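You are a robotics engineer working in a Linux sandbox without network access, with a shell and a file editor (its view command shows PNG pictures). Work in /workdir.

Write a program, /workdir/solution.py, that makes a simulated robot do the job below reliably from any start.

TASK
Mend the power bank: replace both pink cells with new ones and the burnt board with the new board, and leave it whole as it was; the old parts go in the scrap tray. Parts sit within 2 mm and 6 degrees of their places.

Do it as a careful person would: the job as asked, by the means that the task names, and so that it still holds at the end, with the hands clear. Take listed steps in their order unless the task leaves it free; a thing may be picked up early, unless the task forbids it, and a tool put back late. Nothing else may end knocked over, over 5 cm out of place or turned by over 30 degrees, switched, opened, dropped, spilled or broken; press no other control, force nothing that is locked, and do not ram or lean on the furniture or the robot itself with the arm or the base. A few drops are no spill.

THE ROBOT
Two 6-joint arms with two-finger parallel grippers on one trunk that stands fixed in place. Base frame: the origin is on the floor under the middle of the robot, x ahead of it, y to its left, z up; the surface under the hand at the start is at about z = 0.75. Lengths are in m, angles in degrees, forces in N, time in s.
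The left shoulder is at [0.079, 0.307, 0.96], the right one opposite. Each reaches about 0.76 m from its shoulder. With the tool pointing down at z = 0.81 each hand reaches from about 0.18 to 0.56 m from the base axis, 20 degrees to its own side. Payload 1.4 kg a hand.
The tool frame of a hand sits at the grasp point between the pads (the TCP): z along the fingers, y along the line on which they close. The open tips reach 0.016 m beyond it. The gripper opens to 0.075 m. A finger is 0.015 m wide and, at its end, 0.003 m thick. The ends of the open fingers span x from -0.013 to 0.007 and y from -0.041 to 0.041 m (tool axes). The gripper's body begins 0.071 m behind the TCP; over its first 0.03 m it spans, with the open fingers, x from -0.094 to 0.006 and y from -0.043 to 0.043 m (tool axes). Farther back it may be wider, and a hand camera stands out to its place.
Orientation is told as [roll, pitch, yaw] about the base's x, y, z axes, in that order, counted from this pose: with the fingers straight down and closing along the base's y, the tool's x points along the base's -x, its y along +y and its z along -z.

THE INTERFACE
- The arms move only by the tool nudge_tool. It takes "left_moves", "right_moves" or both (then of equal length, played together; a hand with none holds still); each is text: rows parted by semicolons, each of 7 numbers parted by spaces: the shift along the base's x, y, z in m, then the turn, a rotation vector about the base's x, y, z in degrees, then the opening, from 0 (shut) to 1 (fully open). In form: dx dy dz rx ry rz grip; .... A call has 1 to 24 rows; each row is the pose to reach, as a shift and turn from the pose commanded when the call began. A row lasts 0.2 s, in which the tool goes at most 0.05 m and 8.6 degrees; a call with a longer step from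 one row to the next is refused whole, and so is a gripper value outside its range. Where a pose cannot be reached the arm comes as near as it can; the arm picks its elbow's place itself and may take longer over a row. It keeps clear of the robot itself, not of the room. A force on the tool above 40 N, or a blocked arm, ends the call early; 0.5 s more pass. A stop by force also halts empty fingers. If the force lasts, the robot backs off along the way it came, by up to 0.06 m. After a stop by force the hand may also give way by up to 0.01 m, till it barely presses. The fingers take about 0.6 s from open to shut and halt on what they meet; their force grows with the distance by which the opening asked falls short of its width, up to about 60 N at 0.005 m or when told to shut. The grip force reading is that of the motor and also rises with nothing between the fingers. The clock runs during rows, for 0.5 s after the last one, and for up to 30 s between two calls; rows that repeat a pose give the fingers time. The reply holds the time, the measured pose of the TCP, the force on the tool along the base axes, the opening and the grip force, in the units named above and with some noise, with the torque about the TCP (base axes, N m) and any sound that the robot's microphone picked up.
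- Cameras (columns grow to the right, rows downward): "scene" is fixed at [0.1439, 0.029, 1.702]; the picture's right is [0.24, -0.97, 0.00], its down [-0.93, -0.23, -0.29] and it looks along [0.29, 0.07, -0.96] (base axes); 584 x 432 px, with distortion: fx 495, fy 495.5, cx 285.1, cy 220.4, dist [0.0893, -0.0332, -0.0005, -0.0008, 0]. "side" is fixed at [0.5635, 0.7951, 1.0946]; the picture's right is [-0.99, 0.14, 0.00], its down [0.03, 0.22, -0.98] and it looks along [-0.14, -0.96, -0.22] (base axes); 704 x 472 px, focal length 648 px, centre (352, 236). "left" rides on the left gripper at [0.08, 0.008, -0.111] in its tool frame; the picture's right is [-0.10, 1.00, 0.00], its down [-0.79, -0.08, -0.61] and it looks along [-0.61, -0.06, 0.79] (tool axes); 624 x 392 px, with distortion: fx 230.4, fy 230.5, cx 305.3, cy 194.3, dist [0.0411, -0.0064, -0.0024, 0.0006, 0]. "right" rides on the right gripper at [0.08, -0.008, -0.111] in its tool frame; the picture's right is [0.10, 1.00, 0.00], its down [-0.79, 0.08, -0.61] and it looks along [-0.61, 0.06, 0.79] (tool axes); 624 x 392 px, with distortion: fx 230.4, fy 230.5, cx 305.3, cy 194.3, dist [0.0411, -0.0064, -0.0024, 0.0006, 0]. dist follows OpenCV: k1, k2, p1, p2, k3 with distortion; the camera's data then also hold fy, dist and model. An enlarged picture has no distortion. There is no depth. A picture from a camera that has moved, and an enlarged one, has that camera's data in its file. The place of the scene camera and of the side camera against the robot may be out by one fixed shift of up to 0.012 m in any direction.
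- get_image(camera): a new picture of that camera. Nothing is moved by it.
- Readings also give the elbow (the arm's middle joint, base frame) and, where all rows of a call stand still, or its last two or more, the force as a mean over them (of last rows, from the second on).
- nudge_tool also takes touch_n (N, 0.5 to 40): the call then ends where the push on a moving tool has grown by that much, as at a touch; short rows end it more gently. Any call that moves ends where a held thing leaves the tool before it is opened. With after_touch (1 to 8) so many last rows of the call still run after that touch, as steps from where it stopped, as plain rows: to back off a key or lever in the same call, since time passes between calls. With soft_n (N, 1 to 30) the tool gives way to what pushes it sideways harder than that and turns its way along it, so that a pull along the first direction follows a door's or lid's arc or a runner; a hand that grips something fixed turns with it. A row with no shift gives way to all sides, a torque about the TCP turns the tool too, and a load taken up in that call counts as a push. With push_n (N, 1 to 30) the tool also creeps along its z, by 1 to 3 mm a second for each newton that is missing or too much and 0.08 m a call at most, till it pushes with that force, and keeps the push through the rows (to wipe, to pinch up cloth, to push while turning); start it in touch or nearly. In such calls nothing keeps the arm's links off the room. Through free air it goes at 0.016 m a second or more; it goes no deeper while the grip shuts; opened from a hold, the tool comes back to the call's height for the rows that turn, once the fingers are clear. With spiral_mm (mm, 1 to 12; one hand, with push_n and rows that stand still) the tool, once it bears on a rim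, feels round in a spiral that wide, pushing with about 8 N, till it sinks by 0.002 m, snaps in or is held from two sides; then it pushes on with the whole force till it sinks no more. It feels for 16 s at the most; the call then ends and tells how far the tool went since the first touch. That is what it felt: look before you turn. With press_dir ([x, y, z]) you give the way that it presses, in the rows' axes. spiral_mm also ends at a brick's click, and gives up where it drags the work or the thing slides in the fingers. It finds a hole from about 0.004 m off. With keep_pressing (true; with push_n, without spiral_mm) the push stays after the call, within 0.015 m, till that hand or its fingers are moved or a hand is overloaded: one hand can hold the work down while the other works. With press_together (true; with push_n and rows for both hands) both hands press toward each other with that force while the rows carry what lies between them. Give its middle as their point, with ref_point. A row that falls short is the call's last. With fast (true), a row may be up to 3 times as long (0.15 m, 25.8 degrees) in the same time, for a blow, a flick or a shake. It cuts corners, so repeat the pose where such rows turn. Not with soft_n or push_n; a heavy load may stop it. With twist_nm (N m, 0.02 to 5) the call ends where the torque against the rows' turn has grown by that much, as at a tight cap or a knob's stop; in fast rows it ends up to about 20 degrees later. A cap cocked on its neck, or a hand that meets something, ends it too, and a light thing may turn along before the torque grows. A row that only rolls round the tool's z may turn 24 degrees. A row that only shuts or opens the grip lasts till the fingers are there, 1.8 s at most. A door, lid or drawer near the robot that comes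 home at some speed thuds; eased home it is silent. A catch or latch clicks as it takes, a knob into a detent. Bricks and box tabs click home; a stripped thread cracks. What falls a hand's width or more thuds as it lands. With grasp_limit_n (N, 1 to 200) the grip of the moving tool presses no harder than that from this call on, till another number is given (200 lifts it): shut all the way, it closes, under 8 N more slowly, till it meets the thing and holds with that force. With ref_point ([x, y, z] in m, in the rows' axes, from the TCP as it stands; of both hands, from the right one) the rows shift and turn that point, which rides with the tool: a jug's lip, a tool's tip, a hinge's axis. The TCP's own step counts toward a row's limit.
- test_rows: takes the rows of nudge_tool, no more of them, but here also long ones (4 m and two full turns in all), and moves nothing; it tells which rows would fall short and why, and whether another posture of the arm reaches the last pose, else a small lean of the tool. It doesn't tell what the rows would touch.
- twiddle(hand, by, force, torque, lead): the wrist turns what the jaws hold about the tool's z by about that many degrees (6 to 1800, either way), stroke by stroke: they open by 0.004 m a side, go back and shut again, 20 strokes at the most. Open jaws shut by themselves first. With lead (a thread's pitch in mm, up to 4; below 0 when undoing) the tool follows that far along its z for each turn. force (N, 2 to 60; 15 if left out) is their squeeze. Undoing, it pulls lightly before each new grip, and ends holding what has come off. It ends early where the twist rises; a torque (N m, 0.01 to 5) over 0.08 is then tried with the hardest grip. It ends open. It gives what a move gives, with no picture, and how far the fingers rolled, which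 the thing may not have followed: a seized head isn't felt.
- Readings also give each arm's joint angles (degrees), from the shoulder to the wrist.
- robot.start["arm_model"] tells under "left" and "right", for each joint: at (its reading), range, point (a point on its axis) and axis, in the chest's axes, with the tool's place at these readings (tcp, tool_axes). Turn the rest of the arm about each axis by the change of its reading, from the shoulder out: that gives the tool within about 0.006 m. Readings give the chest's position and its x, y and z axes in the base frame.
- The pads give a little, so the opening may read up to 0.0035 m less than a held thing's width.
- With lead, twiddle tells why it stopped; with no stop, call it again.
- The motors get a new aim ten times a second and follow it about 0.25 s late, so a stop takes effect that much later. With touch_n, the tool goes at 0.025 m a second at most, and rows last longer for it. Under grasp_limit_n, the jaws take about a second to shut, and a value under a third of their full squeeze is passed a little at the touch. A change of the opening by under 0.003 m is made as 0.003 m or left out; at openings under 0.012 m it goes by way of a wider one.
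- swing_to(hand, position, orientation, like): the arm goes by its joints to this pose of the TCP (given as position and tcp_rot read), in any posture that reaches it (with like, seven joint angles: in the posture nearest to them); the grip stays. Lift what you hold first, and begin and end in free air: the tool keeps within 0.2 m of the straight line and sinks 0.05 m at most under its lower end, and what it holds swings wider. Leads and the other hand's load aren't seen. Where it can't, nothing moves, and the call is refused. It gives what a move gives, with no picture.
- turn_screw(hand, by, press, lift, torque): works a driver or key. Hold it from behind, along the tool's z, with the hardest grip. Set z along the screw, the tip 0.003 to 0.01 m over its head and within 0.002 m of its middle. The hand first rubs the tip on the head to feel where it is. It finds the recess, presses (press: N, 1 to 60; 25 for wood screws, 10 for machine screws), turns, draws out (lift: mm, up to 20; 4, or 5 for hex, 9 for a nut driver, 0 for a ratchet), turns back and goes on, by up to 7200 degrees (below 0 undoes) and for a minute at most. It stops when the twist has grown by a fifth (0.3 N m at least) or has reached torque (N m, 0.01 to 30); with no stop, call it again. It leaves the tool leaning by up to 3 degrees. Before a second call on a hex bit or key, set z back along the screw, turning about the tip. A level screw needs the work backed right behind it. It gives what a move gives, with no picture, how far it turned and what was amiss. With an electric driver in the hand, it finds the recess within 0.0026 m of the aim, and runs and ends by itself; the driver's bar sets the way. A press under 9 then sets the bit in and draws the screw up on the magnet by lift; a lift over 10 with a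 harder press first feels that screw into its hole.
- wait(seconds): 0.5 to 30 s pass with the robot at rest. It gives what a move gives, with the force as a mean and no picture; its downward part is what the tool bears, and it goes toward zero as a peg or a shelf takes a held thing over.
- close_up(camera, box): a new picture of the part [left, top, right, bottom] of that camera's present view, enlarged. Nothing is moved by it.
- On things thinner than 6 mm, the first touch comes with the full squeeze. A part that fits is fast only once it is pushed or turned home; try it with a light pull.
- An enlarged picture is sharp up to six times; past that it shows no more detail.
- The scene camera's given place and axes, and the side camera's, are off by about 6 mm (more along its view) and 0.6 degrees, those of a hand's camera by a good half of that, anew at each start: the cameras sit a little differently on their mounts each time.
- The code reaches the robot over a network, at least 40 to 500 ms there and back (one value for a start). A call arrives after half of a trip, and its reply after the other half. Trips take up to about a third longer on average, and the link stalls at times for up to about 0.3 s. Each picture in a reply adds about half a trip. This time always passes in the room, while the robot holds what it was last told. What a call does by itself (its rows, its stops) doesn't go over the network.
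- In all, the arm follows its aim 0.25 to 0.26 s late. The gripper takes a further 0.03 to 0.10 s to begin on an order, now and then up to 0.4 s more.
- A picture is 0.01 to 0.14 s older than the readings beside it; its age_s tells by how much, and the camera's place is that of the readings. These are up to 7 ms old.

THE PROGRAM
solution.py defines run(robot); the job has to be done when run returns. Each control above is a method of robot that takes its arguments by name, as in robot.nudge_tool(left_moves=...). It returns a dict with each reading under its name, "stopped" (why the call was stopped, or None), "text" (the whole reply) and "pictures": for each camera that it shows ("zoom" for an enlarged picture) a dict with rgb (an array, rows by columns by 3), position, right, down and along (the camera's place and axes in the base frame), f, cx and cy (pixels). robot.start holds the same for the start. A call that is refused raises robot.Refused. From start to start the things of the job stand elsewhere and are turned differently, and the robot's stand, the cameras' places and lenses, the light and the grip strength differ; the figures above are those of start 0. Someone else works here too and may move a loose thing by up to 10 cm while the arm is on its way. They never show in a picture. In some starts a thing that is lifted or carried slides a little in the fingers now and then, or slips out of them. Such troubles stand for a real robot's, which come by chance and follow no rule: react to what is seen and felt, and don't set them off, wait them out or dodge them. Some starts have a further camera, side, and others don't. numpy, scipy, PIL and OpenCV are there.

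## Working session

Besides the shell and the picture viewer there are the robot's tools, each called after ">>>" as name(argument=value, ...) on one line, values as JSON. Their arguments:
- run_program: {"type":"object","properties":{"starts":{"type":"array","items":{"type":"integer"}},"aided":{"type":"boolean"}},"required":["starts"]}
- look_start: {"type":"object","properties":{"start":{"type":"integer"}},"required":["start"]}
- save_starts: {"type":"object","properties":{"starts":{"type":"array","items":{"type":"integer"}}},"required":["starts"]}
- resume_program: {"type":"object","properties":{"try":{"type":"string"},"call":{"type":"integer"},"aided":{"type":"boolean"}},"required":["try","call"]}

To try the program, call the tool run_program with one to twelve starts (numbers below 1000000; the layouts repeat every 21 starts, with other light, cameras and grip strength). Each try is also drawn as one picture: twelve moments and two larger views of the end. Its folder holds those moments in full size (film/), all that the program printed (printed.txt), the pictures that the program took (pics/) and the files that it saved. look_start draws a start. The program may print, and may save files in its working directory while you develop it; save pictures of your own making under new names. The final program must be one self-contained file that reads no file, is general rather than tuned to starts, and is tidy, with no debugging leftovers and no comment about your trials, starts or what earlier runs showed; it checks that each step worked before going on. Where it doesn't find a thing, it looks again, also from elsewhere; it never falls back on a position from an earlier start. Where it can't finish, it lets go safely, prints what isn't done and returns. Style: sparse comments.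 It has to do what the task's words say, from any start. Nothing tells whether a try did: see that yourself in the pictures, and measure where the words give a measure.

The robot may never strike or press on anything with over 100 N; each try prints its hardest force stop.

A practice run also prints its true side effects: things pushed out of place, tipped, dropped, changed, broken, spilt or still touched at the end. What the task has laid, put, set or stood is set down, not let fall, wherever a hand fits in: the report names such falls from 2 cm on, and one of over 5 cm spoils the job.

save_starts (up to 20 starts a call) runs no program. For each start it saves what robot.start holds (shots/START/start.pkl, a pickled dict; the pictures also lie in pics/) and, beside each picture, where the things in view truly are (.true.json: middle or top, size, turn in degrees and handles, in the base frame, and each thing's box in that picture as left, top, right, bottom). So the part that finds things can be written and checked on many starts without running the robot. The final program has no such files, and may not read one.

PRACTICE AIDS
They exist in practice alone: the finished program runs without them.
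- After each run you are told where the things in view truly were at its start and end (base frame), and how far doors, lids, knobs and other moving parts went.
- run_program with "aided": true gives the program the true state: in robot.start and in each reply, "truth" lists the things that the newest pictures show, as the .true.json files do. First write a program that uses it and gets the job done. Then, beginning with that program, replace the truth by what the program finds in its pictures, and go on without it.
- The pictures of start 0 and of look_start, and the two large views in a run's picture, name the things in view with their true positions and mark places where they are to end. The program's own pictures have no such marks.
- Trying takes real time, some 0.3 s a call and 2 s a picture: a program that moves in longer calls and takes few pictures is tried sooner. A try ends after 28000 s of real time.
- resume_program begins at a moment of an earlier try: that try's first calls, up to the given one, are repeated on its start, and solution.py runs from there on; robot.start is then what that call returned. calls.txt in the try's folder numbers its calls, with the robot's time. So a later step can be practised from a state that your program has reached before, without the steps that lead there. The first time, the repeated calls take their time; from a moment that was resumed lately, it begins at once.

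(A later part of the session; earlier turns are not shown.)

>>> run_program(starts=[214,215,216,217,218,219,220,221,222,223,224,225], aided=true)

```text
start 214: the program ran to its end; ended at 935 s after 653 calls; force stops 0; side effects: none; picture: runs/071_start214/film.png
truly, at the start (base frame, m): power bank case middle [0.473, -0.01, 0.763], turned -79.0 degrees; new board middle [0.477, 0.146, 0.766], turned -85.0 degrees; new green cell middle [0.387, 0.316, 0.759], turned 132.0 degrees; new green cell middle [0.401, 0.153, 0.763], turned 162.0 degrees; white power bank lid middle [0.47, 0.004, 0.768], turned -79.0 degrees; burnt board middle [0.464, 0.04, 0.763], turned -79.0 degrees; scrap tray top [0.612, -0.086, 0.754], turned -46.0 degrees; white spares tray middle [0.462, 0.185, 0.756], turned -85.0 degrees; red scrap tray middle [0.612, -0.086, 0.765], turned -46.0 degrees; large water bottle middle [0.688, -0.321, 0.907], turned -50.0 degrees; warmer switch middle [0.637, 0.114, 0.783], slid to -0.0 (shut 0.0, open 0.016); blue bottle cap middle [0.688, -0.321, 1.061], turned -50.0 degrees
truly, at the end (base frame, m): power bank case middle [0.467, -0.011, 0.763], turned -81.0 degrees; new board middle [0.459, 0.039, 0.763], turned -80.0 degrees; new green cell middle [0.451, -0.014, 0.763], turned -81.0 degrees; new green cell middle [0.483, -0.008, 0.763], turned -81.0 degrees; white power bank lid middle [0.465, 0.003, 0.768], turned -80.0 degrees; pink cell middle [0.597, -0.112, 0.763], turned -16.0 degrees; pink cell middle [0.641, -0.059, 0.763], turned -46.0 degrees; burnt board middle [0.626, -0.076, 0.758], turned 44.0 degrees; scrap tray top [0.613, -0.086, 0.754], turned -46.0 degrees; blue bottle cap middle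 [0.688, -0.321, 1.061], turned -50.0 degrees; white spares tray middle [0.462, 0.186, 0.756], turned -85.0 degrees
truly, parts that move: warmer switch slides from 0 (shut) to 16 (open) mm: -0 at the start, -0 to -0 on the way, -0 at the end
The power bank is mended.
troubles 0 calls 653 pics 174 real 926 cpu 106

start 215: the program ran to its end; ended at 1169 s after 763 calls; force stops 0; side effects: none; picture: runs/071_start215/film.png
truly, at the start (base frame, m): power bank case middle [0.444, -0.125, 0.763], turned 178.0 degrees; new board middle [0.527, 0.183, 0.766], turned -131.0 degrees; new green cell middle [0.582, 0.08, 0.759], turned 164.0 degrees; new green cell middle [0.632, 0.134, 0.759], turned -23.0 degrees; white power bank lid middle [0.458, -0.125, 0.768], turned 178.0 degrees; burnt board middle [0.494, -0.127, 0.763], turned 178.0 degrees; scrap tray top [0.392, 0.08, 0.754], turned -154.0 degrees; large water bottle middle [0.366, -0.325, 0.907], turned -95.0 degrees; blue bottle cap middle [0.366, -0.325, 1.061], turned -95.0 degrees; clear swing hood middle [0.473, -0.505, 0.943], turned to -0.0 degrees (shut 0.0, open 72.0); blue swing-hood box middle [0.482, -0.512, 0.912], turned -135.0 degrees; tall black gift box lid middle [0.563, -0.472, 0.946], turned -135.0 degrees; tall black gift box middle [0.563, -0.472, 0.92], turned -135.0 degrees; red scrap tray middle [0.392, 0.08, 0.765], turned -154.0 degrees; white glue spreader middle [0.629, -0.22, 0.753], turned -127.0 degrees; white spares tray middle [0.544, 0.221, 0.756], turned -131.0 degrees
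truly, at the end (base frame, m): power bank case middle [0.444, -0.126, 0.763], turned 178.0 degrees; new board middle [0.495, -0.128, 0.763], turned 178.0 degrees; new green cell middle [0.443, -0.142, 0.763], turned 178.0 degrees; new green cell middle [0.444, -0.11, 0.763], turned 178.0 degrees; white power bank lid middle [0.458, -0.126, 0.768], turned 178.0 degrees; pink cell middle [0.407, 0.085, 0.763], turned 26.0 degrees; pink cell middle [0.384, 0.122, 0.763], turned 26.0 degrees; burnt board middle [0.409, 0.056, 0.758], turned 116.0 degrees; scrap tray top [0.396, 0.084, 0.754], turned -154.0 degrees; blue bottle cap middle [0.366, -0.325, 1.061], turned -95.0 degrees; large water bottle middle [0.366, -0.325, 0.907], turned -95.0 degrees; clear swing hood middle [0.473, -0.505, 0.943], turned to -0.0 degrees (shut 0.0, open 72.0); white lotion bottle cap middle [0.482, -0.609, 1.048], turned -108.0 degrees; blue swing-hood box middle [0.482, -0.512, 0.912], turned -135.0 degrees; steel wristwatch middle [0.35, -0.615, 0.899], turned -107.0 degrees; tall black gift box lid middle [0.563, -0.472, 0.946], turned -135.0 degrees
truly, parts that move: clear swing hood turns from 0 (shut) to 72 (open) degrees: -0 at the start, -0 to -0 on the way, -0 at the end; watch bracelet end turns from 0 (shut) to 100 (open) degrees: -0 at the start, -0 to -0 on the way, -0 at the end; warmer switch slides from 0 (shut) to 16 (open) mm: -0 at the start, -0 to -0 on the way, -0 at the end
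Setback: the lid is not to be seen
The power bank is mended.
troubles 1 calls 763 pics 195 real 1064 cpu 131

start 216: the program ran to its end; ended at 1078 s after 724 calls; force stops 0; side effects: none; picture: runs/071_start216/film.png
truly, at the start (base frame, m): power bank case middle [0.523, -0.149, 0.763], turned -100.0 degrees; new board middle [0.62, 0.11, 0.766], turned -144.0 degrees; new green cell middle [0.469, 0.116, 0.759], turned -133.0 degrees; new green cell middle [0.618, -0.069, 0.759], turned -55.0 degrees; white power bank lid middle [0.525, -0.135, 0.768], turned -100.0 degrees; burnt board middle [0.532, -0.098, 0.763], turned -100.0 degrees; scrap tray top [0.426, -0.041, 0.754], turned 126.0 degrees; large water bottle middle [0.436, -0.325, 0.907], turned -95.0 degrees; blue bottle cap middle [0.436, -0.325, 1.061], turned -95.0 degrees; red scrap tray middle [0.426, -0.041, 0.765], turned 126.0 degrees; clear swing hood middle [0.544, -0.505, 0.943], turned to -0.0 degrees (shut 0.0, open 72.0); blue swing-hood box middle [0.552, -0.512, 0.912], turned -135.0 degrees; tall black gift box lid middle [0.634, -0.472, 0.946], turned -135.0 degrees; tall black gift box middle [0.634, -0.472, 0.92], turned -135.0 degrees; white glue spreader middle [0.7, -0.22, 0.753], turned -127.0 degrees; steel wristwatch middle [0.42, -0.615, 0.899], turned -107.0 degrees
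truly, at the end (base frame, m): power bank case middle [0.532, -0.137, 0.763], turned -101.0 degrees; new board middle [0.541, -0.087, 0.763], turned -101.0 degrees; new green cell middle [0.548, -0.14, 0.763], turned -101.0 degrees; new green cell middle [0.516, -0.134, 0.763], turned -101.0 degrees; white power bank lid middle [0.534, -0.124, 0.768], turned -100.0 degrees; pink cell middle [0.413, -0.036, 0.763], turned 36.0 degrees; pink cell middle [0.43, -0.057, 0.763], turned 36.0 degrees; burnt board middle [0.457, -0.013, 0.765], turned -129.0 degrees; scrap tray top [0.426, -0.041, 0.754], turned 126.0 degrees; blue bottle cap middle [0.436, -0.325, 1.061], turned -95.0 degrees; large water bottle middle [0.436, -0.325, 0.907], turned -95.0 degrees; clear swing hood middle [0.544, -0.505, 0.943], turned to -0.0 degrees (shut 0.0, open 72.0); steel wristwatch middle [0.42, -0.615, 0.899], turned -107.0 degrees; blue swing-hood box middle [0.552, -0.512, 0.912], turned -135.0 degrees; watch bracelet end middle [0.451, -0.624, 0.897], turned to -0.0 degrees (shut 0.0, open 100.0); white lotion bottle middle [0.553, -0.609, 0.968], turned -108.0 degrees
truly, parts that move: clear swing hood turns from 0 (shut) to 72 (open) degrees: -0 at the start, -0 to -0 on the way, -0 at the end; watch bracelet end turns from 0 (shut) to 100 (open) degrees: -0 at the start, -0 to -0 on the way, -0 at the end; warmer switch slides from 0 (shut) to 16 (open) mm: -0 at the start, -0 to -0 on the way, -0 at the end
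Setback: the left arm was stopped: out of reach
Setback: something is in the way of the burnt board
The power bank is mended.
troubles 2 calls 724 pics 177 real 1014 cpu 139

start 217: the program ran to its end; ended at 836 s after 607 calls; force stops 0; side effects: none; picture: runs/071_start217/film.png
truly, at the start (base frame, m): power bank case middle [0.364, -0.06, 0.763], turned -72.0 degrees; new board middle [0.394, 0.13, 0.766], turned -86.0 degrees; new green cell middle [0.585, -0.128, 0.759], turned -151.0 degrees; new green cell middle [0.268, 0.153, 0.759], turned 97.0 degrees; white power bank lid middle [0.359, -0.047, 0.768], turned -72.0 degrees; scrap tray top [0.355, -0.215, 0.754], turned -90.0 degrees; red scrap tray middle [0.355, -0.215, 0.765], turned -90.0 degrees; large water bottle middle [0.588, -0.371, 0.907], turned -50.0 degrees; white spares tray middle [0.379, 0.169, 0.756], turned -86.0 degrees; blue bottle cap middle [0.588, -0.371, 1.061], turned -50.0 degrees; warmer switch middle [0.537, 0.064, 0.783], slid to -0.0 (shut 0.0, open 0.016); screen warmer middle [0.62, 0.13, 0.785], turned -90.0 degrees; blue opening pick middle [0.539, 0.285, 0.75], turned -81.0 degrees
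truly, at the end (base frame, m): power bank case middle [0.36, -0.061, 0.763], turned -71.0 degrees; new board middle [0.343, -0.012, 0.763], turned -72.0 degrees; new green cell middle [0.375, -0.055, 0.763], turned -71.0 degrees; new green cell middle [0.345, -0.066, 0.763], turned -71.0 degrees; yellow cell clip middle [0.36, -0.061, 0.767], turned -72.0 degrees; white power bank lid middle [0.355, -0.047, 0.768], turned -71.0 degrees; pink cell middle [0.326, -0.221, 0.763], turned -90.0 degrees; pink cell middle [0.394, -0.223, 0.763], turned -90.0 degrees; burnt board middle [0.368, -0.227, 0.758], turned -15.0 degrees; scrap tray top [0.356, -0.216, 0.754], turned -90.0 degrees; blue bottle cap middle [0.588, -0.371, 1.061], turned -50.0 degrees; red scrap tray middle [0.356, -0.216, 0.765], turned -90.0 degrees; clear beaker middle [0.545, 0.405, 0.853], turned -90.0 degrees; large water bottle middle [0.588, -0.371, 0.907], turned -50.0 degrees; antistatic brush middle [0.468, 0.499, 0.804], turned -86.0 degrees; white spares tray middle [0.379, 0.169, 0.756], turned -86.0 degrees
truly, parts that move: warmer switch slides from 0 (shut) to 16 (open) mm: -0 at the start, -0 to -0 on the way, -0 at the end; clear swing hood turns from 0 (shut) to 72 (open) degrees: -0 at the start, -0 to -0 on the way, -0 at the end
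The power bank is mended.
troubles 0 calls 607 pics 179 real 841 cpu 106

start 218: the program ran to its end; ended at 1330 s after 755 calls; force stops 0; side effects: none; picture: runs/071_start218/film.png
truly, at the start (base frame, m): power bank case middle [0.383, -0.085, 0.763], turned -144.0 degrees; new board middle [0.375, 0.048, 0.766], turned -90.0 degrees; new green cell middle [0.482, 0.102, 0.759], turned -25.0 degrees; new green cell middle [0.402, 0.265, 0.759], turned 160.0 degrees; white power bank lid middle [0.395, -0.076, 0.768], turned -144.0 degrees; burnt board middle [0.425, -0.055, 0.763], turned -144.0 degrees; scrap tray top [0.535, -0.17, 0.754], turned -172.0 degrees; white spares tray middle [0.363, 0.088, 0.756], turned -90.0 degrees; red scrap tray middle [0.535, -0.17, 0.765], turned -172.0 degrees; blue bottle cap middle [0.638, -0.371, 1.061], turned -50.0 degrees; warmer switch middle [0.587, 0.064, 0.783], slid to -0.0 (shut 0.0, open 0.016); large water bottle middle [0.638, -0.371, 0.907], turned -50.0 degrees
truly, at the end (base frame, m): power bank case middle [0.4, -0.089, 0.763], turned -146.0 degrees; new board middle [0.442, -0.061, 0.763], turned -147.0 degrees; new green cell middle [0.409, -0.103, 0.763], turned -147.0 degrees; new green cell middle [0.391, -0.076, 0.763], turned -147.0 degrees; white power bank lid middle [0.412, -0.082, 0.768], turned -146.0 degrees; pink cell middle [0.544, -0.197, 0.763], turned 8.0 degrees; pink cell middle [0.539, -0.158, 0.763], turned 8.0 degrees; burnt board middle [0.528, -0.131, 0.758], turned 99.0 degrees; scrap tray top [0.536, -0.17, 0.754], turned -172.0 degrees; blue bottle cap middle [0.638, -0.371, 1.061], turned -50.0 degrees; antistatic brush middle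 [0.518, 0.499, 0.804], turned -86.0 degrees; large water bottle middle [0.638, -0.371, 0.907], turned -50.0 degrees; clear beaker middle [0.595, 0.405, 0.853], turned -90.0 degrees
truly, parts that move: warmer switch slides from 0 (shut) to 16 (open) mm: -0 at the start, -0 to -0 on the way, -0 at the end
Setback: the burnt board is not to be seen
The power bank is mended.
troubles 1 calls 755 pics 205 real 1108 cpu 129

start 219: the program ran to its end; ended at 1026 s after 654 calls; force stops 0; side effects: none; picture: runs/071_start219/film.png
truly, at the start (base frame, m): power bank case middle [0.412, -0.057, 0.763], turned -92.0 degrees; new board middle [0.439, 0.094, 0.766], turned -70.0 degrees; new green cell middle [0.559, -0.13, 0.759], turned 34.0 degrees; new green cell middle [0.282, 0.107, 0.759], turned -116.0 degrees; white power bank lid middle [0.412, -0.043, 0.768], turned -92.0 degrees; burnt board middle [0.413, -0.006, 0.763], turned -92.0 degrees; scrap tray top [0.405, -0.215, 0.754], turned -90.0 degrees; white spares tray middle [0.414, 0.128, 0.756], turned -70.0 degrees; red scrap tray middle [0.405, -0.215, 0.765], turned -90.0 degrees; warmer switch middle [0.587, 0.064, 0.783], slid to -0.0 (shut 0.0, open 0.016); blue bottle cap middle [0.638, -0.371, 1.061], turned -50.0 degrees; large water bottle middle [0.638, -0.371, 0.907], turned -50.0 degrees; screen warmer middle [0.67, 0.13, 0.785], turned -90.0 degrees; blue opening pick middle [0.589, 0.285, 0.75], turned -81.0 degrees; blue opening pick middle [0.629, 0.286, 0.75], turned -100.0 degrees; clear beaker middle [0.595, 0.405, 0.853], turned -90.0 degrees
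truly, at the end (base frame, m): power bank case middle [0.415, -0.058, 0.763], turned -92.0 degrees; new board middle [0.416, -0.007, 0.763], turned -92.0 degrees; new green cell middle [0.398, -0.057, 0.763], turned -92.0 degrees; new green cell middle [0.431, -0.058, 0.763], turned -91.0 degrees; yellow cell clip middle [0.415, -0.058, 0.767], turned -92.0 degrees; white power bank lid middle [0.415, -0.044, 0.768], turned -92.0 degrees; pink cell middle [0.378, -0.224, 0.763], turned -90.0 degrees; pink cell middle [0.435, -0.229, 0.763], turned -90.0 degrees; burnt board middle [0.412, -0.21, 0.758], turned 0.0 degrees; scrap tray top [0.407, -0.218, 0.754], turned -90.0 degrees; blue bottle cap middle [0.638, -0.371, 1.061], turned -50.0 degrees; red scrap tray middle [0.407, -0.218, 0.765], turned -90.0 degrees; antistatic brush middle [0.518, 0.499, 0.804], turned -86.0 degrees; clear beaker middle [0.595, 0.405, 0.853], turned -90.0 degrees; large water bottle middle [0.638, -0.371, 0.907], turned -50.0 degrees
truly, parts that move: warmer switch slides from 0 (shut) to 16 (open) mm: -0 at the start, -0 to -0 on the way, -0 at the end
Setback: something is in the way of the burnt board
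The power bank is mended.
troubles 1 calls 654 pics 190 real 985 cpu 113

start 220: the program ran to its end; ended at 1028 s after 706 calls; force stops 0; side effects: none; picture: runs/071_start220/film.png
truly, at the start (base frame, m): power bank case middle [0.461, -0.065, 0.763], turned -79.0 degrees; new board middle [0.495, 0.056, 0.766], turned -83.0 degrees; new green cell middle [0.597, 0.2, 0.759], turned 167.0 degrees; new green cell middle [0.606, 0.088, 0.759], turned -60.0 degrees; white power bank lid middle [0.458, -0.052, 0.768], turned -79.0 degrees; burnt board middle [0.451, -0.015, 0.763], turned -79.0 degrees; scrap tray top [0.635, -0.092, 0.754], turned -38.0 degrees; white spares tray middle [0.478, 0.095, 0.756], turned -83.0 degrees; red scrap tray middle [0.635, -0.092, 0.765], turned -38.0 degrees; warmer switch middle [0.687, 0.064, 0.783], slid to -0.0 (shut 0.0, open 0.016)
truly, at the end (base frame, m): power bank case middle [0.459, -0.066, 0.763], turned -77.0 degrees; new board middle [0.447, -0.016, 0.763], turned -78.0 degrees; new green cell middle [0.443, -0.07, 0.763], turned -77.0 degrees; new green cell middle [0.474, -0.062, 0.763], turned -77.0 degrees; white power bank lid middle [0.455, -0.052, 0.768], turned -77.0 degrees; pink cell middle [0.655, -0.086, 0.763], turned -128.0 degrees; pink cell middle [0.627, -0.064, 0.763], turned -128.0 degrees; burnt board middle [0.619, -0.114, 0.758], turned 52.0 degrees; scrap tray top [0.637, -0.092, 0.754], turned -38.0 degrees
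truly, parts that move: warmer switch slides from 0 (shut) to 16 (open) mm: -0 at the start, -0 to -0 on the way, -0 at the end
The power bank is mended.
troubles 0 calls 706 pics 184 real 948 cpu 107

start 221: the program ran to its end; ended at 796 s after 573 calls; force stops 0; side effects: none; picture: runs/071_start221/film.png
truly, at the start (base frame, m): power bank case middle [0.329, -0.01, 0.763], turned -128.0 degrees; new board middle [0.38, 0.169, 0.766], turned -79.0 degrees; new green cell middle [0.416, 0.331, 0.759], turned 14.0 degrees; new green cell middle [0.498, 0.155, 0.759], turned 67.0 degrees; white power bank lid middle [0.338, 0.001, 0.768], turned -128.0 degrees; burnt board middle [0.361, 0.03, 0.763], turned -128.0 degrees; scrap tray top [0.507, -0.031, 0.754], turned -107.0 degrees; white spares tray middle [0.36, 0.206, 0.756], turned -79.0 degrees; warmer switch middle [0.537, 0.164, 0.783], slid to -0.0 (shut 0.0, open 0.016); red scrap tray middle [0.507, -0.031, 0.765], turned -107.0 degrees; large water bottle middle [0.588, -0.271, 0.907], turned -50.0 degrees; blue bottle cap middle [0.588, -0.271, 1.061], turned -50.0 degrees; screen warmer middle [0.62, 0.23, 0.785], turned -90.0 degrees; blue opening pick middle [0.538, 0.385, 0.75], turned -81.0 degrees; blue opening pick middle [0.579, 0.386, 0.75], turned -100.0 degrees; clear beaker middle [0.545, 0.505, 0.853], turned -90.0 degrees
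truly, at the end (base frame, m): power bank case middle [0.328, -0.01, 0.763], turned -128.0 degrees; new board middle [0.359, 0.03, 0.763], turned -129.0 degrees; new green cell middle [0.315, 0.0, 0.763], turned -128.0 degrees; new green cell middle [0.34, -0.02, 0.763], turned -128.0 degrees; yellow cell clip middle [0.328, -0.01, 0.767], turned -128.0 degrees; white power bank lid middle [0.336, 0.001, 0.768], turned -128.0 degrees; pink cell middle [0.532, -0.023, 0.763], turned -17.0 degrees; pink cell middle [0.528, -0.055, 0.763], turned -17.0 degrees; burnt board middle [0.481, -0.026, 0.758], turned -17.0 degrees; scrap tray top [0.508, -0.032, 0.754], turned -107.0 degrees; blue bottle cap middle [0.588, -0.271, 1.061], turned -50.0 degrees; large water bottle middle [0.588, -0.271, 0.907], turned -50.0 degrees; white spares tray middle [0.36, 0.206, 0.756], turned -79.0 degrees; clear beaker middle [0.545, 0.505, 0.853], turned -90.0 degrees
truly, parts that move: warmer switch slides from 0 (shut) to 16 (open) mm: -0 at the start, -0 to -0 on the way, -0 at the end
Setback: the new cell slipped from the fingers
The power bank is mended.
troubles 1 calls 573 pics 158 real 821 cpu 95

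start 222: the program ran to its end; ended at 830 s after 601 calls; force stops 0; side effects: none; picture: runs/071_start222/film.png
truly, at the start (base frame, m): power bank case middle [0.364, -0.078, 0.763], turned -129.0 degrees; new board middle [0.407, 0.101, 0.766], turned -85.0 degrees; new green cell middle [0.494, 0.02, 0.759], turned -173.0 degrees; new green cell middle [0.484, 0.197, 0.759], turned -49.0 degrees; white power bank lid middle [0.372, -0.067, 0.768], turned -129.0 degrees; burnt board middle [0.396, -0.038, 0.763], turned -129.0 degrees; scrap tray top [0.526, -0.109, 0.754], turned 128.0 degrees; white spares tray middle [0.391, 0.14, 0.756], turned -85.0 degrees; red scrap tray middle [0.526, -0.109, 0.765], turned 128.0 degrees; warmer switch middle [0.587, 0.064, 0.783], slid to -0.0 (shut 0.0, open 0.016); blue bottle cap middle [0.638, -0.371, 1.061], turned -50.0 degrees; large water bottle middle [0.638, -0.371, 0.907], turned -50.0 degrees
truly, at the end (base frame, m): power bank case middle [0.356, -0.076, 0.763], turned -128.0 degrees; new board middle [0.387, -0.036, 0.763], turned -128.0 degrees; new green cell middle [0.343, -0.066, 0.763], turned -128.0 degrees; new green cell middle [0.368, -0.086, 0.763], turned -128.0 degrees; yellow cell clip middle [0.356, -0.076, 0.767], turned -128.0 degrees; white power bank lid middle [0.364, -0.065, 0.768], turned -128.0 degrees; pink cell middle [0.535, -0.124, 0.763], turned -52.0 degrees; pink cell middle [0.565, -0.093, 0.763], turned -51.0 degrees; burnt board middle [0.507, -0.129, 0.758], turned 38.0 degrees; scrap tray top [0.529, -0.112, 0.754], turned 128.0 degrees; blue bottle cap middle [0.638, -0.371, 1.061], turned -50.0 degrees; antistatic brush middle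 [0.518, 0.499, 0.804], turned -86.0 degrees; white spares tray middle [0.391, 0.14, 0.756], turned -85.0 degrees; clear beaker middle [0.595, 0.405, 0.853], turned -90.0 degrees; large water bottle middle [0.638, -0.371, 0.907], turned -50.0 degrees
truly, parts that move: warmer switch slides from 0 (shut) to 16 (open) mm: -0 at the start, -0 to -0 on the way, -0 at the end
The power bank is mended.
troubles 0 calls 601 pics 179 real 846 cpu 102

start 223: the program ran to its end; ended at 1038 s after 703 calls; force stops 0; side effects: none; picture: runs/071_start223/film.png
truly, at the start (base frame, m): power bank case middle [0.503, -0.114, 0.763], turned -154.0 degrees; new board middle [0.487, 0.141, 0.766], turned -142.0 degrees; new green cell middle [0.556, 0.063, 0.759], turned 62.0 degrees; new green cell middle [0.582, 0.296, 0.759], turned -47.0 degrees; white power bank lid middle [0.516, -0.108, 0.768], turned -154.0 degrees; burnt board middle [0.549, -0.092, 0.763], turned -154.0 degrees; scrap tray top [0.354, -0.037, 0.754], turned 50.0 degrees; blue bottle cap middle [0.366, -0.325, 1.061], turned -95.0 degrees; large water bottle middle [0.366, -0.325, 0.907], turned -95.0 degrees; red scrap tray middle [0.354, -0.037, 0.765], turned 50.0 degrees; clear swing hood middle [0.473, -0.505, 0.943], turned to -0.0 degrees (shut 0.0, open 72.0); blue swing-hood box middle [0.482, -0.512, 0.912], turned -135.0 degrees; tall black gift box lid middle [0.563, -0.472, 0.946], turned -135.0 degrees; tall black gift box middle [0.563, -0.472, 0.92], turned -135.0 degrees; pink lip care carton middle [0.532, -0.551, 0.932], turned -115.0 degrees; white spares tray middle [0.511, 0.174, 0.756], turned -142.0 degrees
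truly, at the end (base frame, m): power bank case middle [0.493, -0.115, 0.763], turned -154.0 degrees; new board middle [0.539, -0.092, 0.763], turned -154.0 degrees; new green cell middle [0.5, -0.129, 0.763], turned -154.0 degrees; new green cell middle [0.486, -0.1, 0.763], turned -154.0 degrees; yellow cell clip middle [0.493, -0.115, 0.767], turned -155.0 degrees; white power bank lid middle [0.506, -0.108, 0.768], turned -154.0 degrees; pink cell middle [0.348, -0.036, 0.763], turned -130.0 degrees; pink cell middle [0.372, -0.06, 0.763], turned -130.0 degrees; burnt board middle [0.334, -0.022, 0.758], turned -39.0 degrees; scrap tray top [0.354, -0.037, 0.754], turned 50.0 degrees; blue bottle cap middle [0.366, -0.325, 1.061], turned -95.0 degrees; large water bottle middle [0.366, -0.325, 0.907], turned -95.0 degrees; clear swing hood middle [0.473, -0.505, 0.943], turned to -0.0 degrees (shut 0.0, open 72.0); white lotion bottle cap middle [0.482, -0.609, 1.048], turned -108.0 degrees; blue swing-hood box middle [0.482, -0.512, 0.912], turned -135.0 degrees; steel wristwatch middle [0.35, -0.615, 0.899], turned -107.0 degrees
truly, parts that move: clear swing hood turns from 0 (shut) to 72 (open) degrees: -0 at the start, -0 to -0 on the way, -0 at the end; watch bracelet end turns from 0 (shut) to 100 (open) degrees: -0 at the start, -0 to -0 on the way, -0 at the end; warmer switch slides from 0 (shut) to 16 (open) mm: -0 at the start, -0 to -0 on the way, -0 at the end
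Setback: the pink cell slipped from the fingers
Setback: the new cell slipped from the fingers
The power bank is mended.
troubles 2 calls 703 pics 186 real 1006 cpu 119

start 224: the program ran to its end; ended at 1270 s after 719 calls; force stops 0; side effects: none; picture: runs/071_start224/film.png
truly, at the start (base frame, m): power bank case middle [0.486, -0.126, 0.763], turned -108.0 degrees; new board middle [0.356, 0.023, 0.766], turned -88.0 degrees; new green cell middle [0.253, -0.158, 0.759], turned -65.0 degrees; new green cell middle [0.32, -0.055, 0.759], turned 174.0 degrees; white power bank lid middle [0.49, -0.112, 0.768], turned -108.0 degrees; scrap tray top [0.305, -0.265, 0.754], turned -90.0 degrees; white spares tray middle [0.343, 0.062, 0.756], turned -88.0 degrees; red scrap tray middle [0.305, -0.265, 0.765], turned -90.0 degrees; warmer switch middle [0.487, 0.014, 0.783], slid to -0.0 (shut 0.0, open 0.016); blue bottle cap middle [0.538, -0.421, 1.061], turned -50.0 degrees; large water bottle middle [0.538, -0.421, 0.907], turned -50.0 degrees; screen warmer middle [0.57, 0.08, 0.785], turned -90.0 degrees; blue opening pick middle [0.489, 0.235, 0.75], turned -81.0 degrees; clear beaker middle [0.495, 0.355, 0.853], turned -90.0 degrees; white glue spreader middle [0.65, -0.161, 0.753], turned -82.0 degrees
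truly, at the end (base frame, m): power bank case middle [0.478, -0.134, 0.763], turned -109.0 degrees; new board middle [0.495, -0.086, 0.763], turned -110.0 degrees; new green cell middle [0.493, -0.14, 0.763], turned -109.0 degrees; new green cell middle [0.462, -0.129, 0.763], turned -109.0 degrees; yellow cell clip middle [0.478, -0.134, 0.767], turned -109.0 degrees; white power bank lid middle [0.482, -0.121, 0.768], turned -109.0 degrees; pink cell middle [0.278, -0.272, 0.763], turned -90.0 degrees; pink cell middle [0.319, -0.276, 0.763], turned -90.0 degrees; burnt board middle [0.345, -0.273, 0.758], turned 180.0 degrees; scrap tray top [0.306, -0.267, 0.754], turned -90.0 degrees; blue bottle cap middle [0.538, -0.421, 1.061], turned -50.0 degrees; clear beaker middle [0.495, 0.355, 0.853], turned -90.0 degrees; antistatic brush middle [0.418, 0.449, 0.804], turned -86.0 degrees; large water bottle middle [0.538, -0.421, 0.907], turned -50.0 degrees; red scrap tray middle [0.306, -0.267, 0.765], turned -90.0 degrees; water-damaged green board middle [0.505, 0.495, 0.802], turned -86.0 degrees
truly, parts that move: warmer switch slides from 0 (shut) to 16 (open) mm: -0 at the start, -0 to -0 on the way, -0 at the end; kitchen scale tare button slides from 0 (shut) to 2 (open) mm: -0 at the start, -0 to -0 on the way, -0 at the end
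The power bank is mended.
troubles 0 calls 719 pics 225 real 1085 cpu 128

start 225: the program ran to its end; ended at 891 s after 626 calls; force stops 0; side effects: none; picture: runs/071_start225/film.png
truly, at the start (base frame, m): power bank case middle [0.342, 0.027, 0.763], turned -131.0 degrees; new board middle [0.427, 0.14, 0.766], turned -89.0 degrees; new green cell middle [0.505, -0.012, 0.759], turned -37.0 degrees; new green cell middle [0.282, 0.271, 0.759], turned -120.0 degrees; white power bank lid middle [0.351, 0.037, 0.768], turned -131.0 degrees; burnt board middle [0.376, 0.065, 0.763], turned -131.0 degrees; scrap tray top [0.355, -0.115, 0.754], turned -90.0 degrees; red scrap tray middle [0.355, -0.115, 0.765], turned -90.0 degrees; white spares tray middle [0.414, 0.18, 0.756], turned -89.0 degrees; warmer switch middle [0.537, 0.164, 0.783], slid to -0.0 (shut 0.0, open 0.016); large water bottle middle [0.588, -0.271, 0.907], turned -50.0 degrees; blue bottle cap middle [0.588, -0.271, 1.061], turned -50.0 degrees; screen warmer middle [0.62, 0.23, 0.785], turned -90.0 degrees; blue opening pick middle [0.538, 0.385, 0.75], turned -81.0 degrees; blue opening pick middle [0.579, 0.386, 0.75], turned -100.0 degrees; white glue spreader middle [0.7, -0.01, 0.753], turned -82.0 degrees
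truly, at the end (base frame, m): power bank case middle [0.344, 0.026, 0.763], turned -130.0 degrees; new board middle [0.377, 0.066, 0.763], turned -130.0 degrees; new green cell middle [0.357, 0.016, 0.763], turned -130.0 degrees; new green cell middle [0.332, 0.037, 0.763], turned -130.0 degrees; white power bank lid middle [0.353, 0.037, 0.768], turned -130.0 degrees; pink cell middle [0.391, -0.123, 0.763], turned -76.0 degrees; pink cell middle [0.331, -0.126, 0.763], turned -91.0 degrees; burnt board middle [0.363, -0.117, 0.758], turned 4.0 degrees; scrap tray top [0.357, -0.118, 0.754], turned -90.0 degrees; blue bottle cap middle [0.588, -0.271, 1.061], turned -50.0 degrees; large water bottle middle [0.588, -0.271, 0.907], turned -50.0 degrees; clear beaker middle [0.545, 0.505, 0.853], turned -90.0 degrees; white spares tray middle [0.414, 0.18, 0.756], turned -89.0 degrees; red scrap tray middle [0.357, -0.118, 0.765], turned -90.0 degrees; antistatic brush middle [0.468, 0.599, 0.804], turned -86.0 degrees
truly, parts that move: warmer switch slides from 0 (shut) to 16 (open) mm: -0 at the start, -0 to -0 on the way, -0 at the end
Setback: something is in the way of the burnt board
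The power bank is mended.
troubles 1 calls 626 pics 183 real 930 cpu 118
```

```bash
cd /workdir && for s in 216 219 225; do echo "== $s"; grep -v "^    f[0-9]\|^    wait" runs/071_start$s/log.txt | grep -B7 -A8 "in the way" | cut -c1-200; done
```

```text
== 216
  grip 0 -> 42.4
  >> c462 nudge_tool  heard: pop
  way right cost 0.4 top 373
SET_DOWN c469 burnt board [462. -19.] -144 scrap tray
  way left cost 0.0 top 66
    surprise scrap tray [9. 9. 0. 0. 0. 1.3]
  down [-1.1 1.1 19.5 0.4 0.3 0.4] q [ 40. 61. 54. 65. 78. -102.] F [ 1.1 -1. -5.7]
  !! c476 something is in the way of the burnt board
RECOVER c476
SET_DOWN c479 burnt board [450. -19.] -129 scrap tray
  way left cost 0.0 top 81
  down [ 1.3 6.1 19.4 1.7 -0.3 0.1] q [ 40. 59. 58. 59. 77. -87.] F [ 1.1 -0.4 -5.8]
  press 4 z 22.9 -> z 23.8 over 18
  grip 52 -> 52.5
PICK_UP c491 new board [left cost 15.0 B tilt -40 roll 0/0 mat [420.  80.] 60]
  way left cost 0.0 top 382
== 219
  way right cost 0.0 top 361
  down [-1.4 -0.8 -1.5 -0.4 0.3 -0.1] q [ 26. 41. 99. 19. 105. 40.] F [ 0.6 0. -1. ]
    fine [-0.8 -0.1 -0.9] F -1.5
  grip 0 -> 42.4
SET_DOWN c465 burnt board [ 403. -216.] -0 scrap tray
  way right cost 0.0 top 79
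  down [17.2 2.6 18.2 -0.1 -3.9 -0. ] q [ 15. 21. 129. 1. 96. 15.] F [ 1.4 1.3 -8.4]
  !! c472 something is in the way of the burnt board
RECOVER c472
SET_DOWN c475 burnt board [ 408. -211.] -1 scrap tray
  way right cost 0.0 top 75
  down [ 2.2 0.1 1.3 0.1 -0.4 -0.1] q [ 15. 23. 129. 2. 94. 16.] F [ 3.1 0.7 -8. ]
  press 4 z 5.2 -> z 5.6 over 17
  grip 52 -> 52.4
FIND c490 new board
  way right cost 0.0 top 370
== 225
  down [ 0.3 -0.5 -0.3 0.1 -0.2 -0.1] q [ 32. 27. 122. 15. 63. -54.] F [ 0.2 -0.1 -1.1]
  grip 0 -> 42.2
  >> c410 nudge_tool  heard: pop
  way right cost 0.0 top 370
SET_DOWN c417 burnt board [ 360. -119.] 15 scrap tray
  way left cost 0.0 top 65
  down [ 5.9 -2.3 18.8 -0.6 -1.8 0.3] q [ 59. 58. 62. 52. 119. 75.] F [ 1.3 -1.5 -7.9]
  !! c425 something is in the way of the burnt board
RECOVER c425
SET_DOWN c428 burnt board [ 366. -122.] 0 scrap tray
  way left cost 0.0 top 78
  down [ 0.4 0.5 18. 0.2 -0. 0. ] q [ 58. 54. 69. 42. 114. 58.] F [ 1.9 -1.7 -5.9]
  press 4 z 22.0 -> z 21.2 over 20
  grip 52 -> 52.4
FIND c441 new board
  way left cost 0.0 top 369
```

View /workdir/runs/071_start216/film.png

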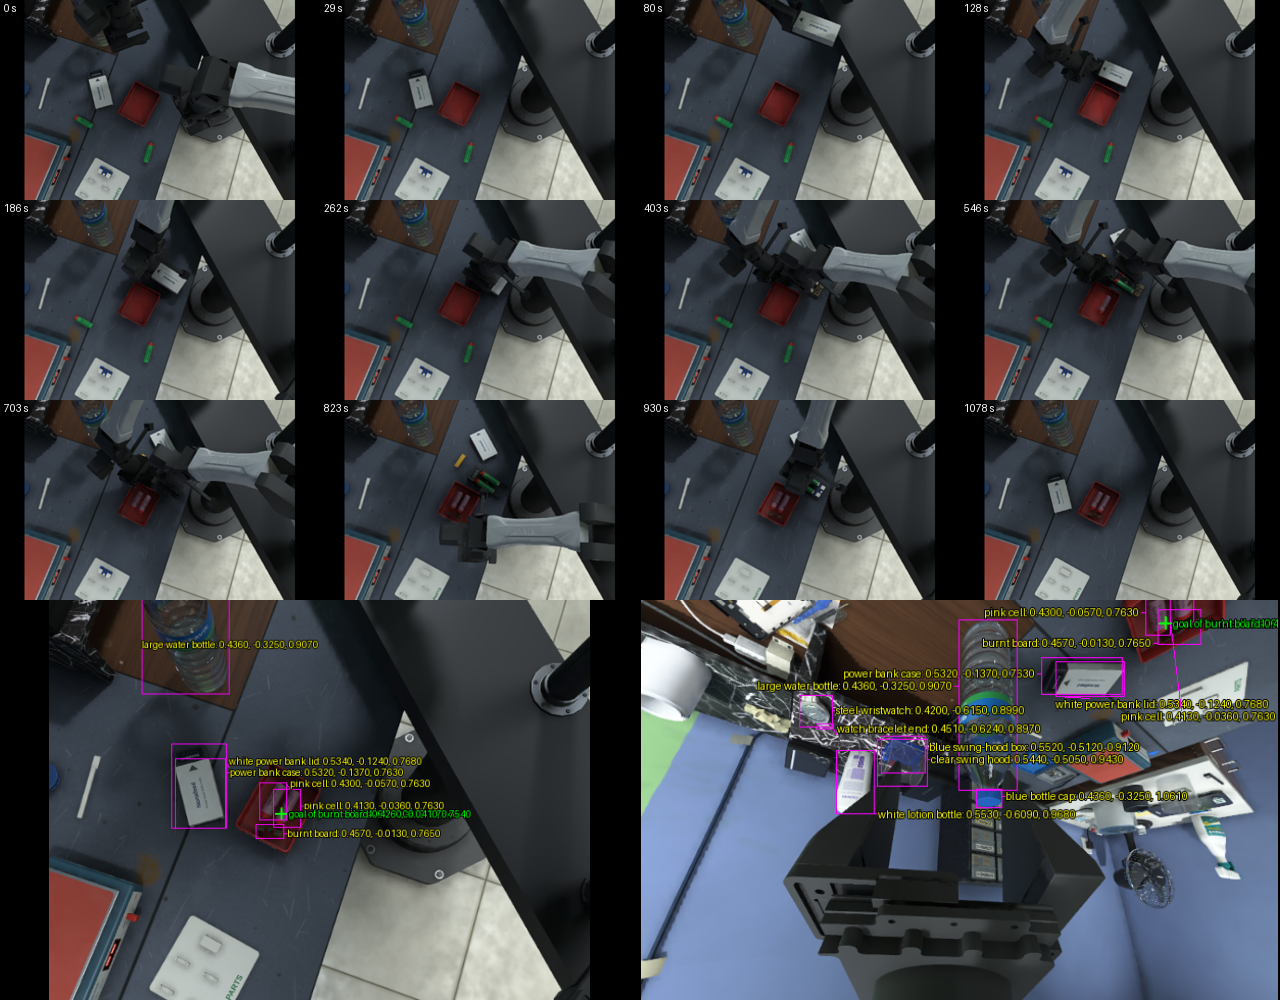

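```bash
cd /workdir && for s in 216 219 225; do echo "== $s"; grep -B12 "in the way" runs/071_start$s/log.txt | grep "^    f" | tail -4; grep -A12 "in the way" runs/071_start$s/log.txt | grep "^    f" | head -4;  grep -n "booked\|^SET_DOWN.*scrap" runs/071_start$s/log.txt; done; grep -n "def in_tray" -A42 src/h_plan.py
```

```text
== 216
    f133 l m:scrap tray 0.87 99 [-7.4 -4.2 -3. 0.9 -0.5 -0. ]
    f134 l held:burnt board 0.48 70 [ 0.8 -0. 0.1 1.1 0.5 -1.1]
    f135 l held:burnt board 0.40 63 [ 0.5 -0.2 -0.9 -2.2 0.7 -2.4]
    f136 l m:scrap tray 0.86 92 [-2.3 -2.4 -1. 0.4 -0.2 -0.2]
    f137 l held:burnt board 0.45 68 [ 0.7 0.1 -0.1 0.9 0.3 -0.9]
    f138 l held:burnt board 0.37 57 [ 0.6 0. -2.3 -0.2 1.2 -0.8]
    f139 l m:scrap tray 0.87 100 [ 0.5 0.7 -0.9 0.4 -0.1 -0. ]
    f140 l held:burnt board 0.48 75 [ 0.8 -0.1 -0. 1. 0.6 -1. ]
144:SET_DOWN c266 pink cell [407. -40.] 36 scrap tray
190:  booked pink cell True [-16. -13. 14.] err None
209:SET_DOWN c366 pink cell [432. -60.] 36 scrap tray
255:  booked pink cell True [-16. -13. 15.] err None
259:  booked pink cell True [ 15. -12. 15.] err None
278:SET_DOWN c469 burnt board [462. -19.] -144 scrap tray
290:SET_DOWN c479 burnt board [450. -19.] -129 scrap tray
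359:  booked pink cell True [-13. -3. 16.] err None
363:  booked pink cell True [14. -2. 15.] err None
== 219
    f150 r m:scrap tray 0.87 121 [ 4.9 5. -0.9 -0.4 1. -0.1]
    f151 r held:burnt board 0.50 66 [ 0.9 -0.1 -0.3 -1.1 0.9 -1.7]
    f152 r held:burnt board 0.41 60 [-6.1 2. 6. -0.3 26.3 -0.5]
    f153 r m:scrap tray 0.88 116 [-0.8 1.9 -0.8 -0.5 0.7 0.1]
    f154 r held:burnt board 0.40 52 [ 0.6 -0.1 -0.1 -0.6 0.5 -1. ]
    f155 r held:burnt board 0.40 50 [ 9.1 0.4 1. 0.1 -2. 0.1]
    f156 r m:scrap tray 0.88 127 [-0.9 -0.6 -0.7 -0.3 0.7 -0.1]
    f157 r held:burnt board 0.46 59 [ 0.9 0. -0.1 -1.2 0.5 -1.7]
120:SET_DOWN c188 pink cell [ 381. -214.] -90 scrap tray
163:  booked pink cell True [ 4. -26. 16.] err [2.8 3.1]
183:SET_DOWN c286 pink cell [ 420. -223.] -91 scrap tray
251:  booked pink cell True [ 1. -26. 16.] err [3.3 5.1]
255:  booked pink cell True [ 6. 20. 15.] err [2.9 5.2]
293:SET_DOWN c465 burnt board [ 403. -216.] -0 scrap tray
304:SET_DOWN c475 burnt board [ 408. -211.] -1 scrap tray
391:  booked pink cell True [ 6. -30. 17.] err [-0.5 -0.1]
395:  booked pink cell True [10. 26. 16.] err [-1.9 0.2]
== 225
    f157 l m:scrap tray 0.86 107 [ 5.2 4.4 0.3 -0.5 0.6 0.2]
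    f158 l held:burnt board 0.48 67 [ 0.6 0. 0.3 -1. -0.1 -1.7]
    f159 l held:burnt board 0.34 51 [ 0.4 -1.2 11.5 7.3 -27.4 -0.5]
    f160 l m:scrap tray 0.88 121 [ 2.7 2.2 0.4 -0.6 0.4 0.3]
    f161 l held:burnt board 0.39 50 [ 0. -0.9 -0.1 -1.1 0.1 -1.8]
    f162 l held:burnt board 0.32 45 [-4.9 -2. 8.8 -0.1 2.6 1.1]
    f163 l m:scrap tray 0.85 108 [ 1.1 -0.8 0.8 -0.8 0.3 0.1]
    f164 l held:burnt board 0.48 64 [ 0.8 -0.3 0.1 -1.3 0.3 -2.1]
149:SET_DOWN c223 pink cell [ 383. -120.] -75 scrap tray
191:  booked pink cell True [ -3. -31. 15.] err [2.6 2.4]
210:SET_DOWN c318 pink cell [ 329. -126.] -89 scrap tray
255:  booked pink cell True [ -1. -31. 16.] err [2.8 4.4]
259:  booked pink cell True [-3. 23. 15.] err [3.8 4.8]
278:SET_DOWN c417 burnt board [ 360. -119.] 15 scrap tray
289:SET_DOWN c428 burnt board [ 366. -122.] 0 scrap tray
366:  booked pink cell True [ -4. -30. 17.] err [-3.6 1. ]
370:  booked pink cell True [-8. 29. 16.] err [-2.9 0.1]
177:    def in_tray(self, parts, tray):
178-        """Poses in the tray for the first of these parts, with costs that leave room for the rest."""
179-        options = [self.tray_poses(part, tray) for part in parts]
180-        total = np.zeros([len(poses) for poses, _, _ in options], np.float32)
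181-        for i, (poses, cost, access) in enumerate(options):
182-            total += np.expand_dims(cost + access * (i > 0), [k for k in range(len(parts)) if k != i])
183-            for j in range(i):
184-                table = np.array([overlap(parts[i], poses, parts[j], T) for T in options[j][0]])
185-                total += np.expand_dims(table, [k for k in range(len(parts)) if k not in (i, j)])
186-        cost = total.reshape(len(total), -1).min(1)
187-        return options[0][0], cost - cost.min()
188-
189-    def leg(self, thing, poses, costs, seat=False, aside=False):
190-        """The first carry on the cheapest way to one of the poses, directly or by way of the mat."""
191-        self.room.refresh()
192-        G, liking = grasps(thing)
193-        if thing.kind == "cell" and not seat:
194-            poses, costs = (poses[:, None] @ turn(0, ROLLS[:3])).reshape(-1, 4, 4), (costs[:, None] + (0, 1, 1)).ravel()
195-
196-        def finish(arm, G):
197-            cost = self.table(arm, thing, poses, G, ajar(thing), [self.case] if seat else []) + costs[:, None]
198-            # Under an upright hand with its camera at the open end, the lid hides the whole case.
199-            blind = (thing.kind == "lid") * (G[:, 0, 0] < 0) * ramp(G[:, 0, 2], 0.13, 0.05)
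200-            return cost + seat * (3 * (G[:, 0, 0] > 0) + 40 * np.maximum(0, -G[:, 0, 2]) + 30 * blind)
201-
202-        firsts = []
203-        if thing.arm:
204-            firsts.append((thing.arm, inv(thing.in_hand)[None], np.zeros(1), [None], [None]))
205-        for arm in self.arms if not thing.arm else []:
206-            if thing.seat:
207-                cost, hold = self.pulls(arm, thing, thing.seat, self.sight.where(self.case), G)
208-                firsts.append((arm, G, cost + liking, [np.eye(4)] * len(G), hold))
209-            else:
210-                cost, roll = self.picks(arm, thing, G)
211-                firsts.append((arm, G, cost + liking, roll, [None] * len(G)))
212-
213-        def cheapest(targets, onward, last):
214-            legs = []
215-            for arm, first, cost, roll, hold in firsts:
216-                fair = np.flatnonzero(cost <= min(cost.min() + 15, 2 * HOPELESS))
217-                if len(fair) and len(targets):
218-                    total = onward(arm, first[fair]) + cost[fair]
219-                    m, k = np.unravel_index(total.argmin(), total.shape)
```

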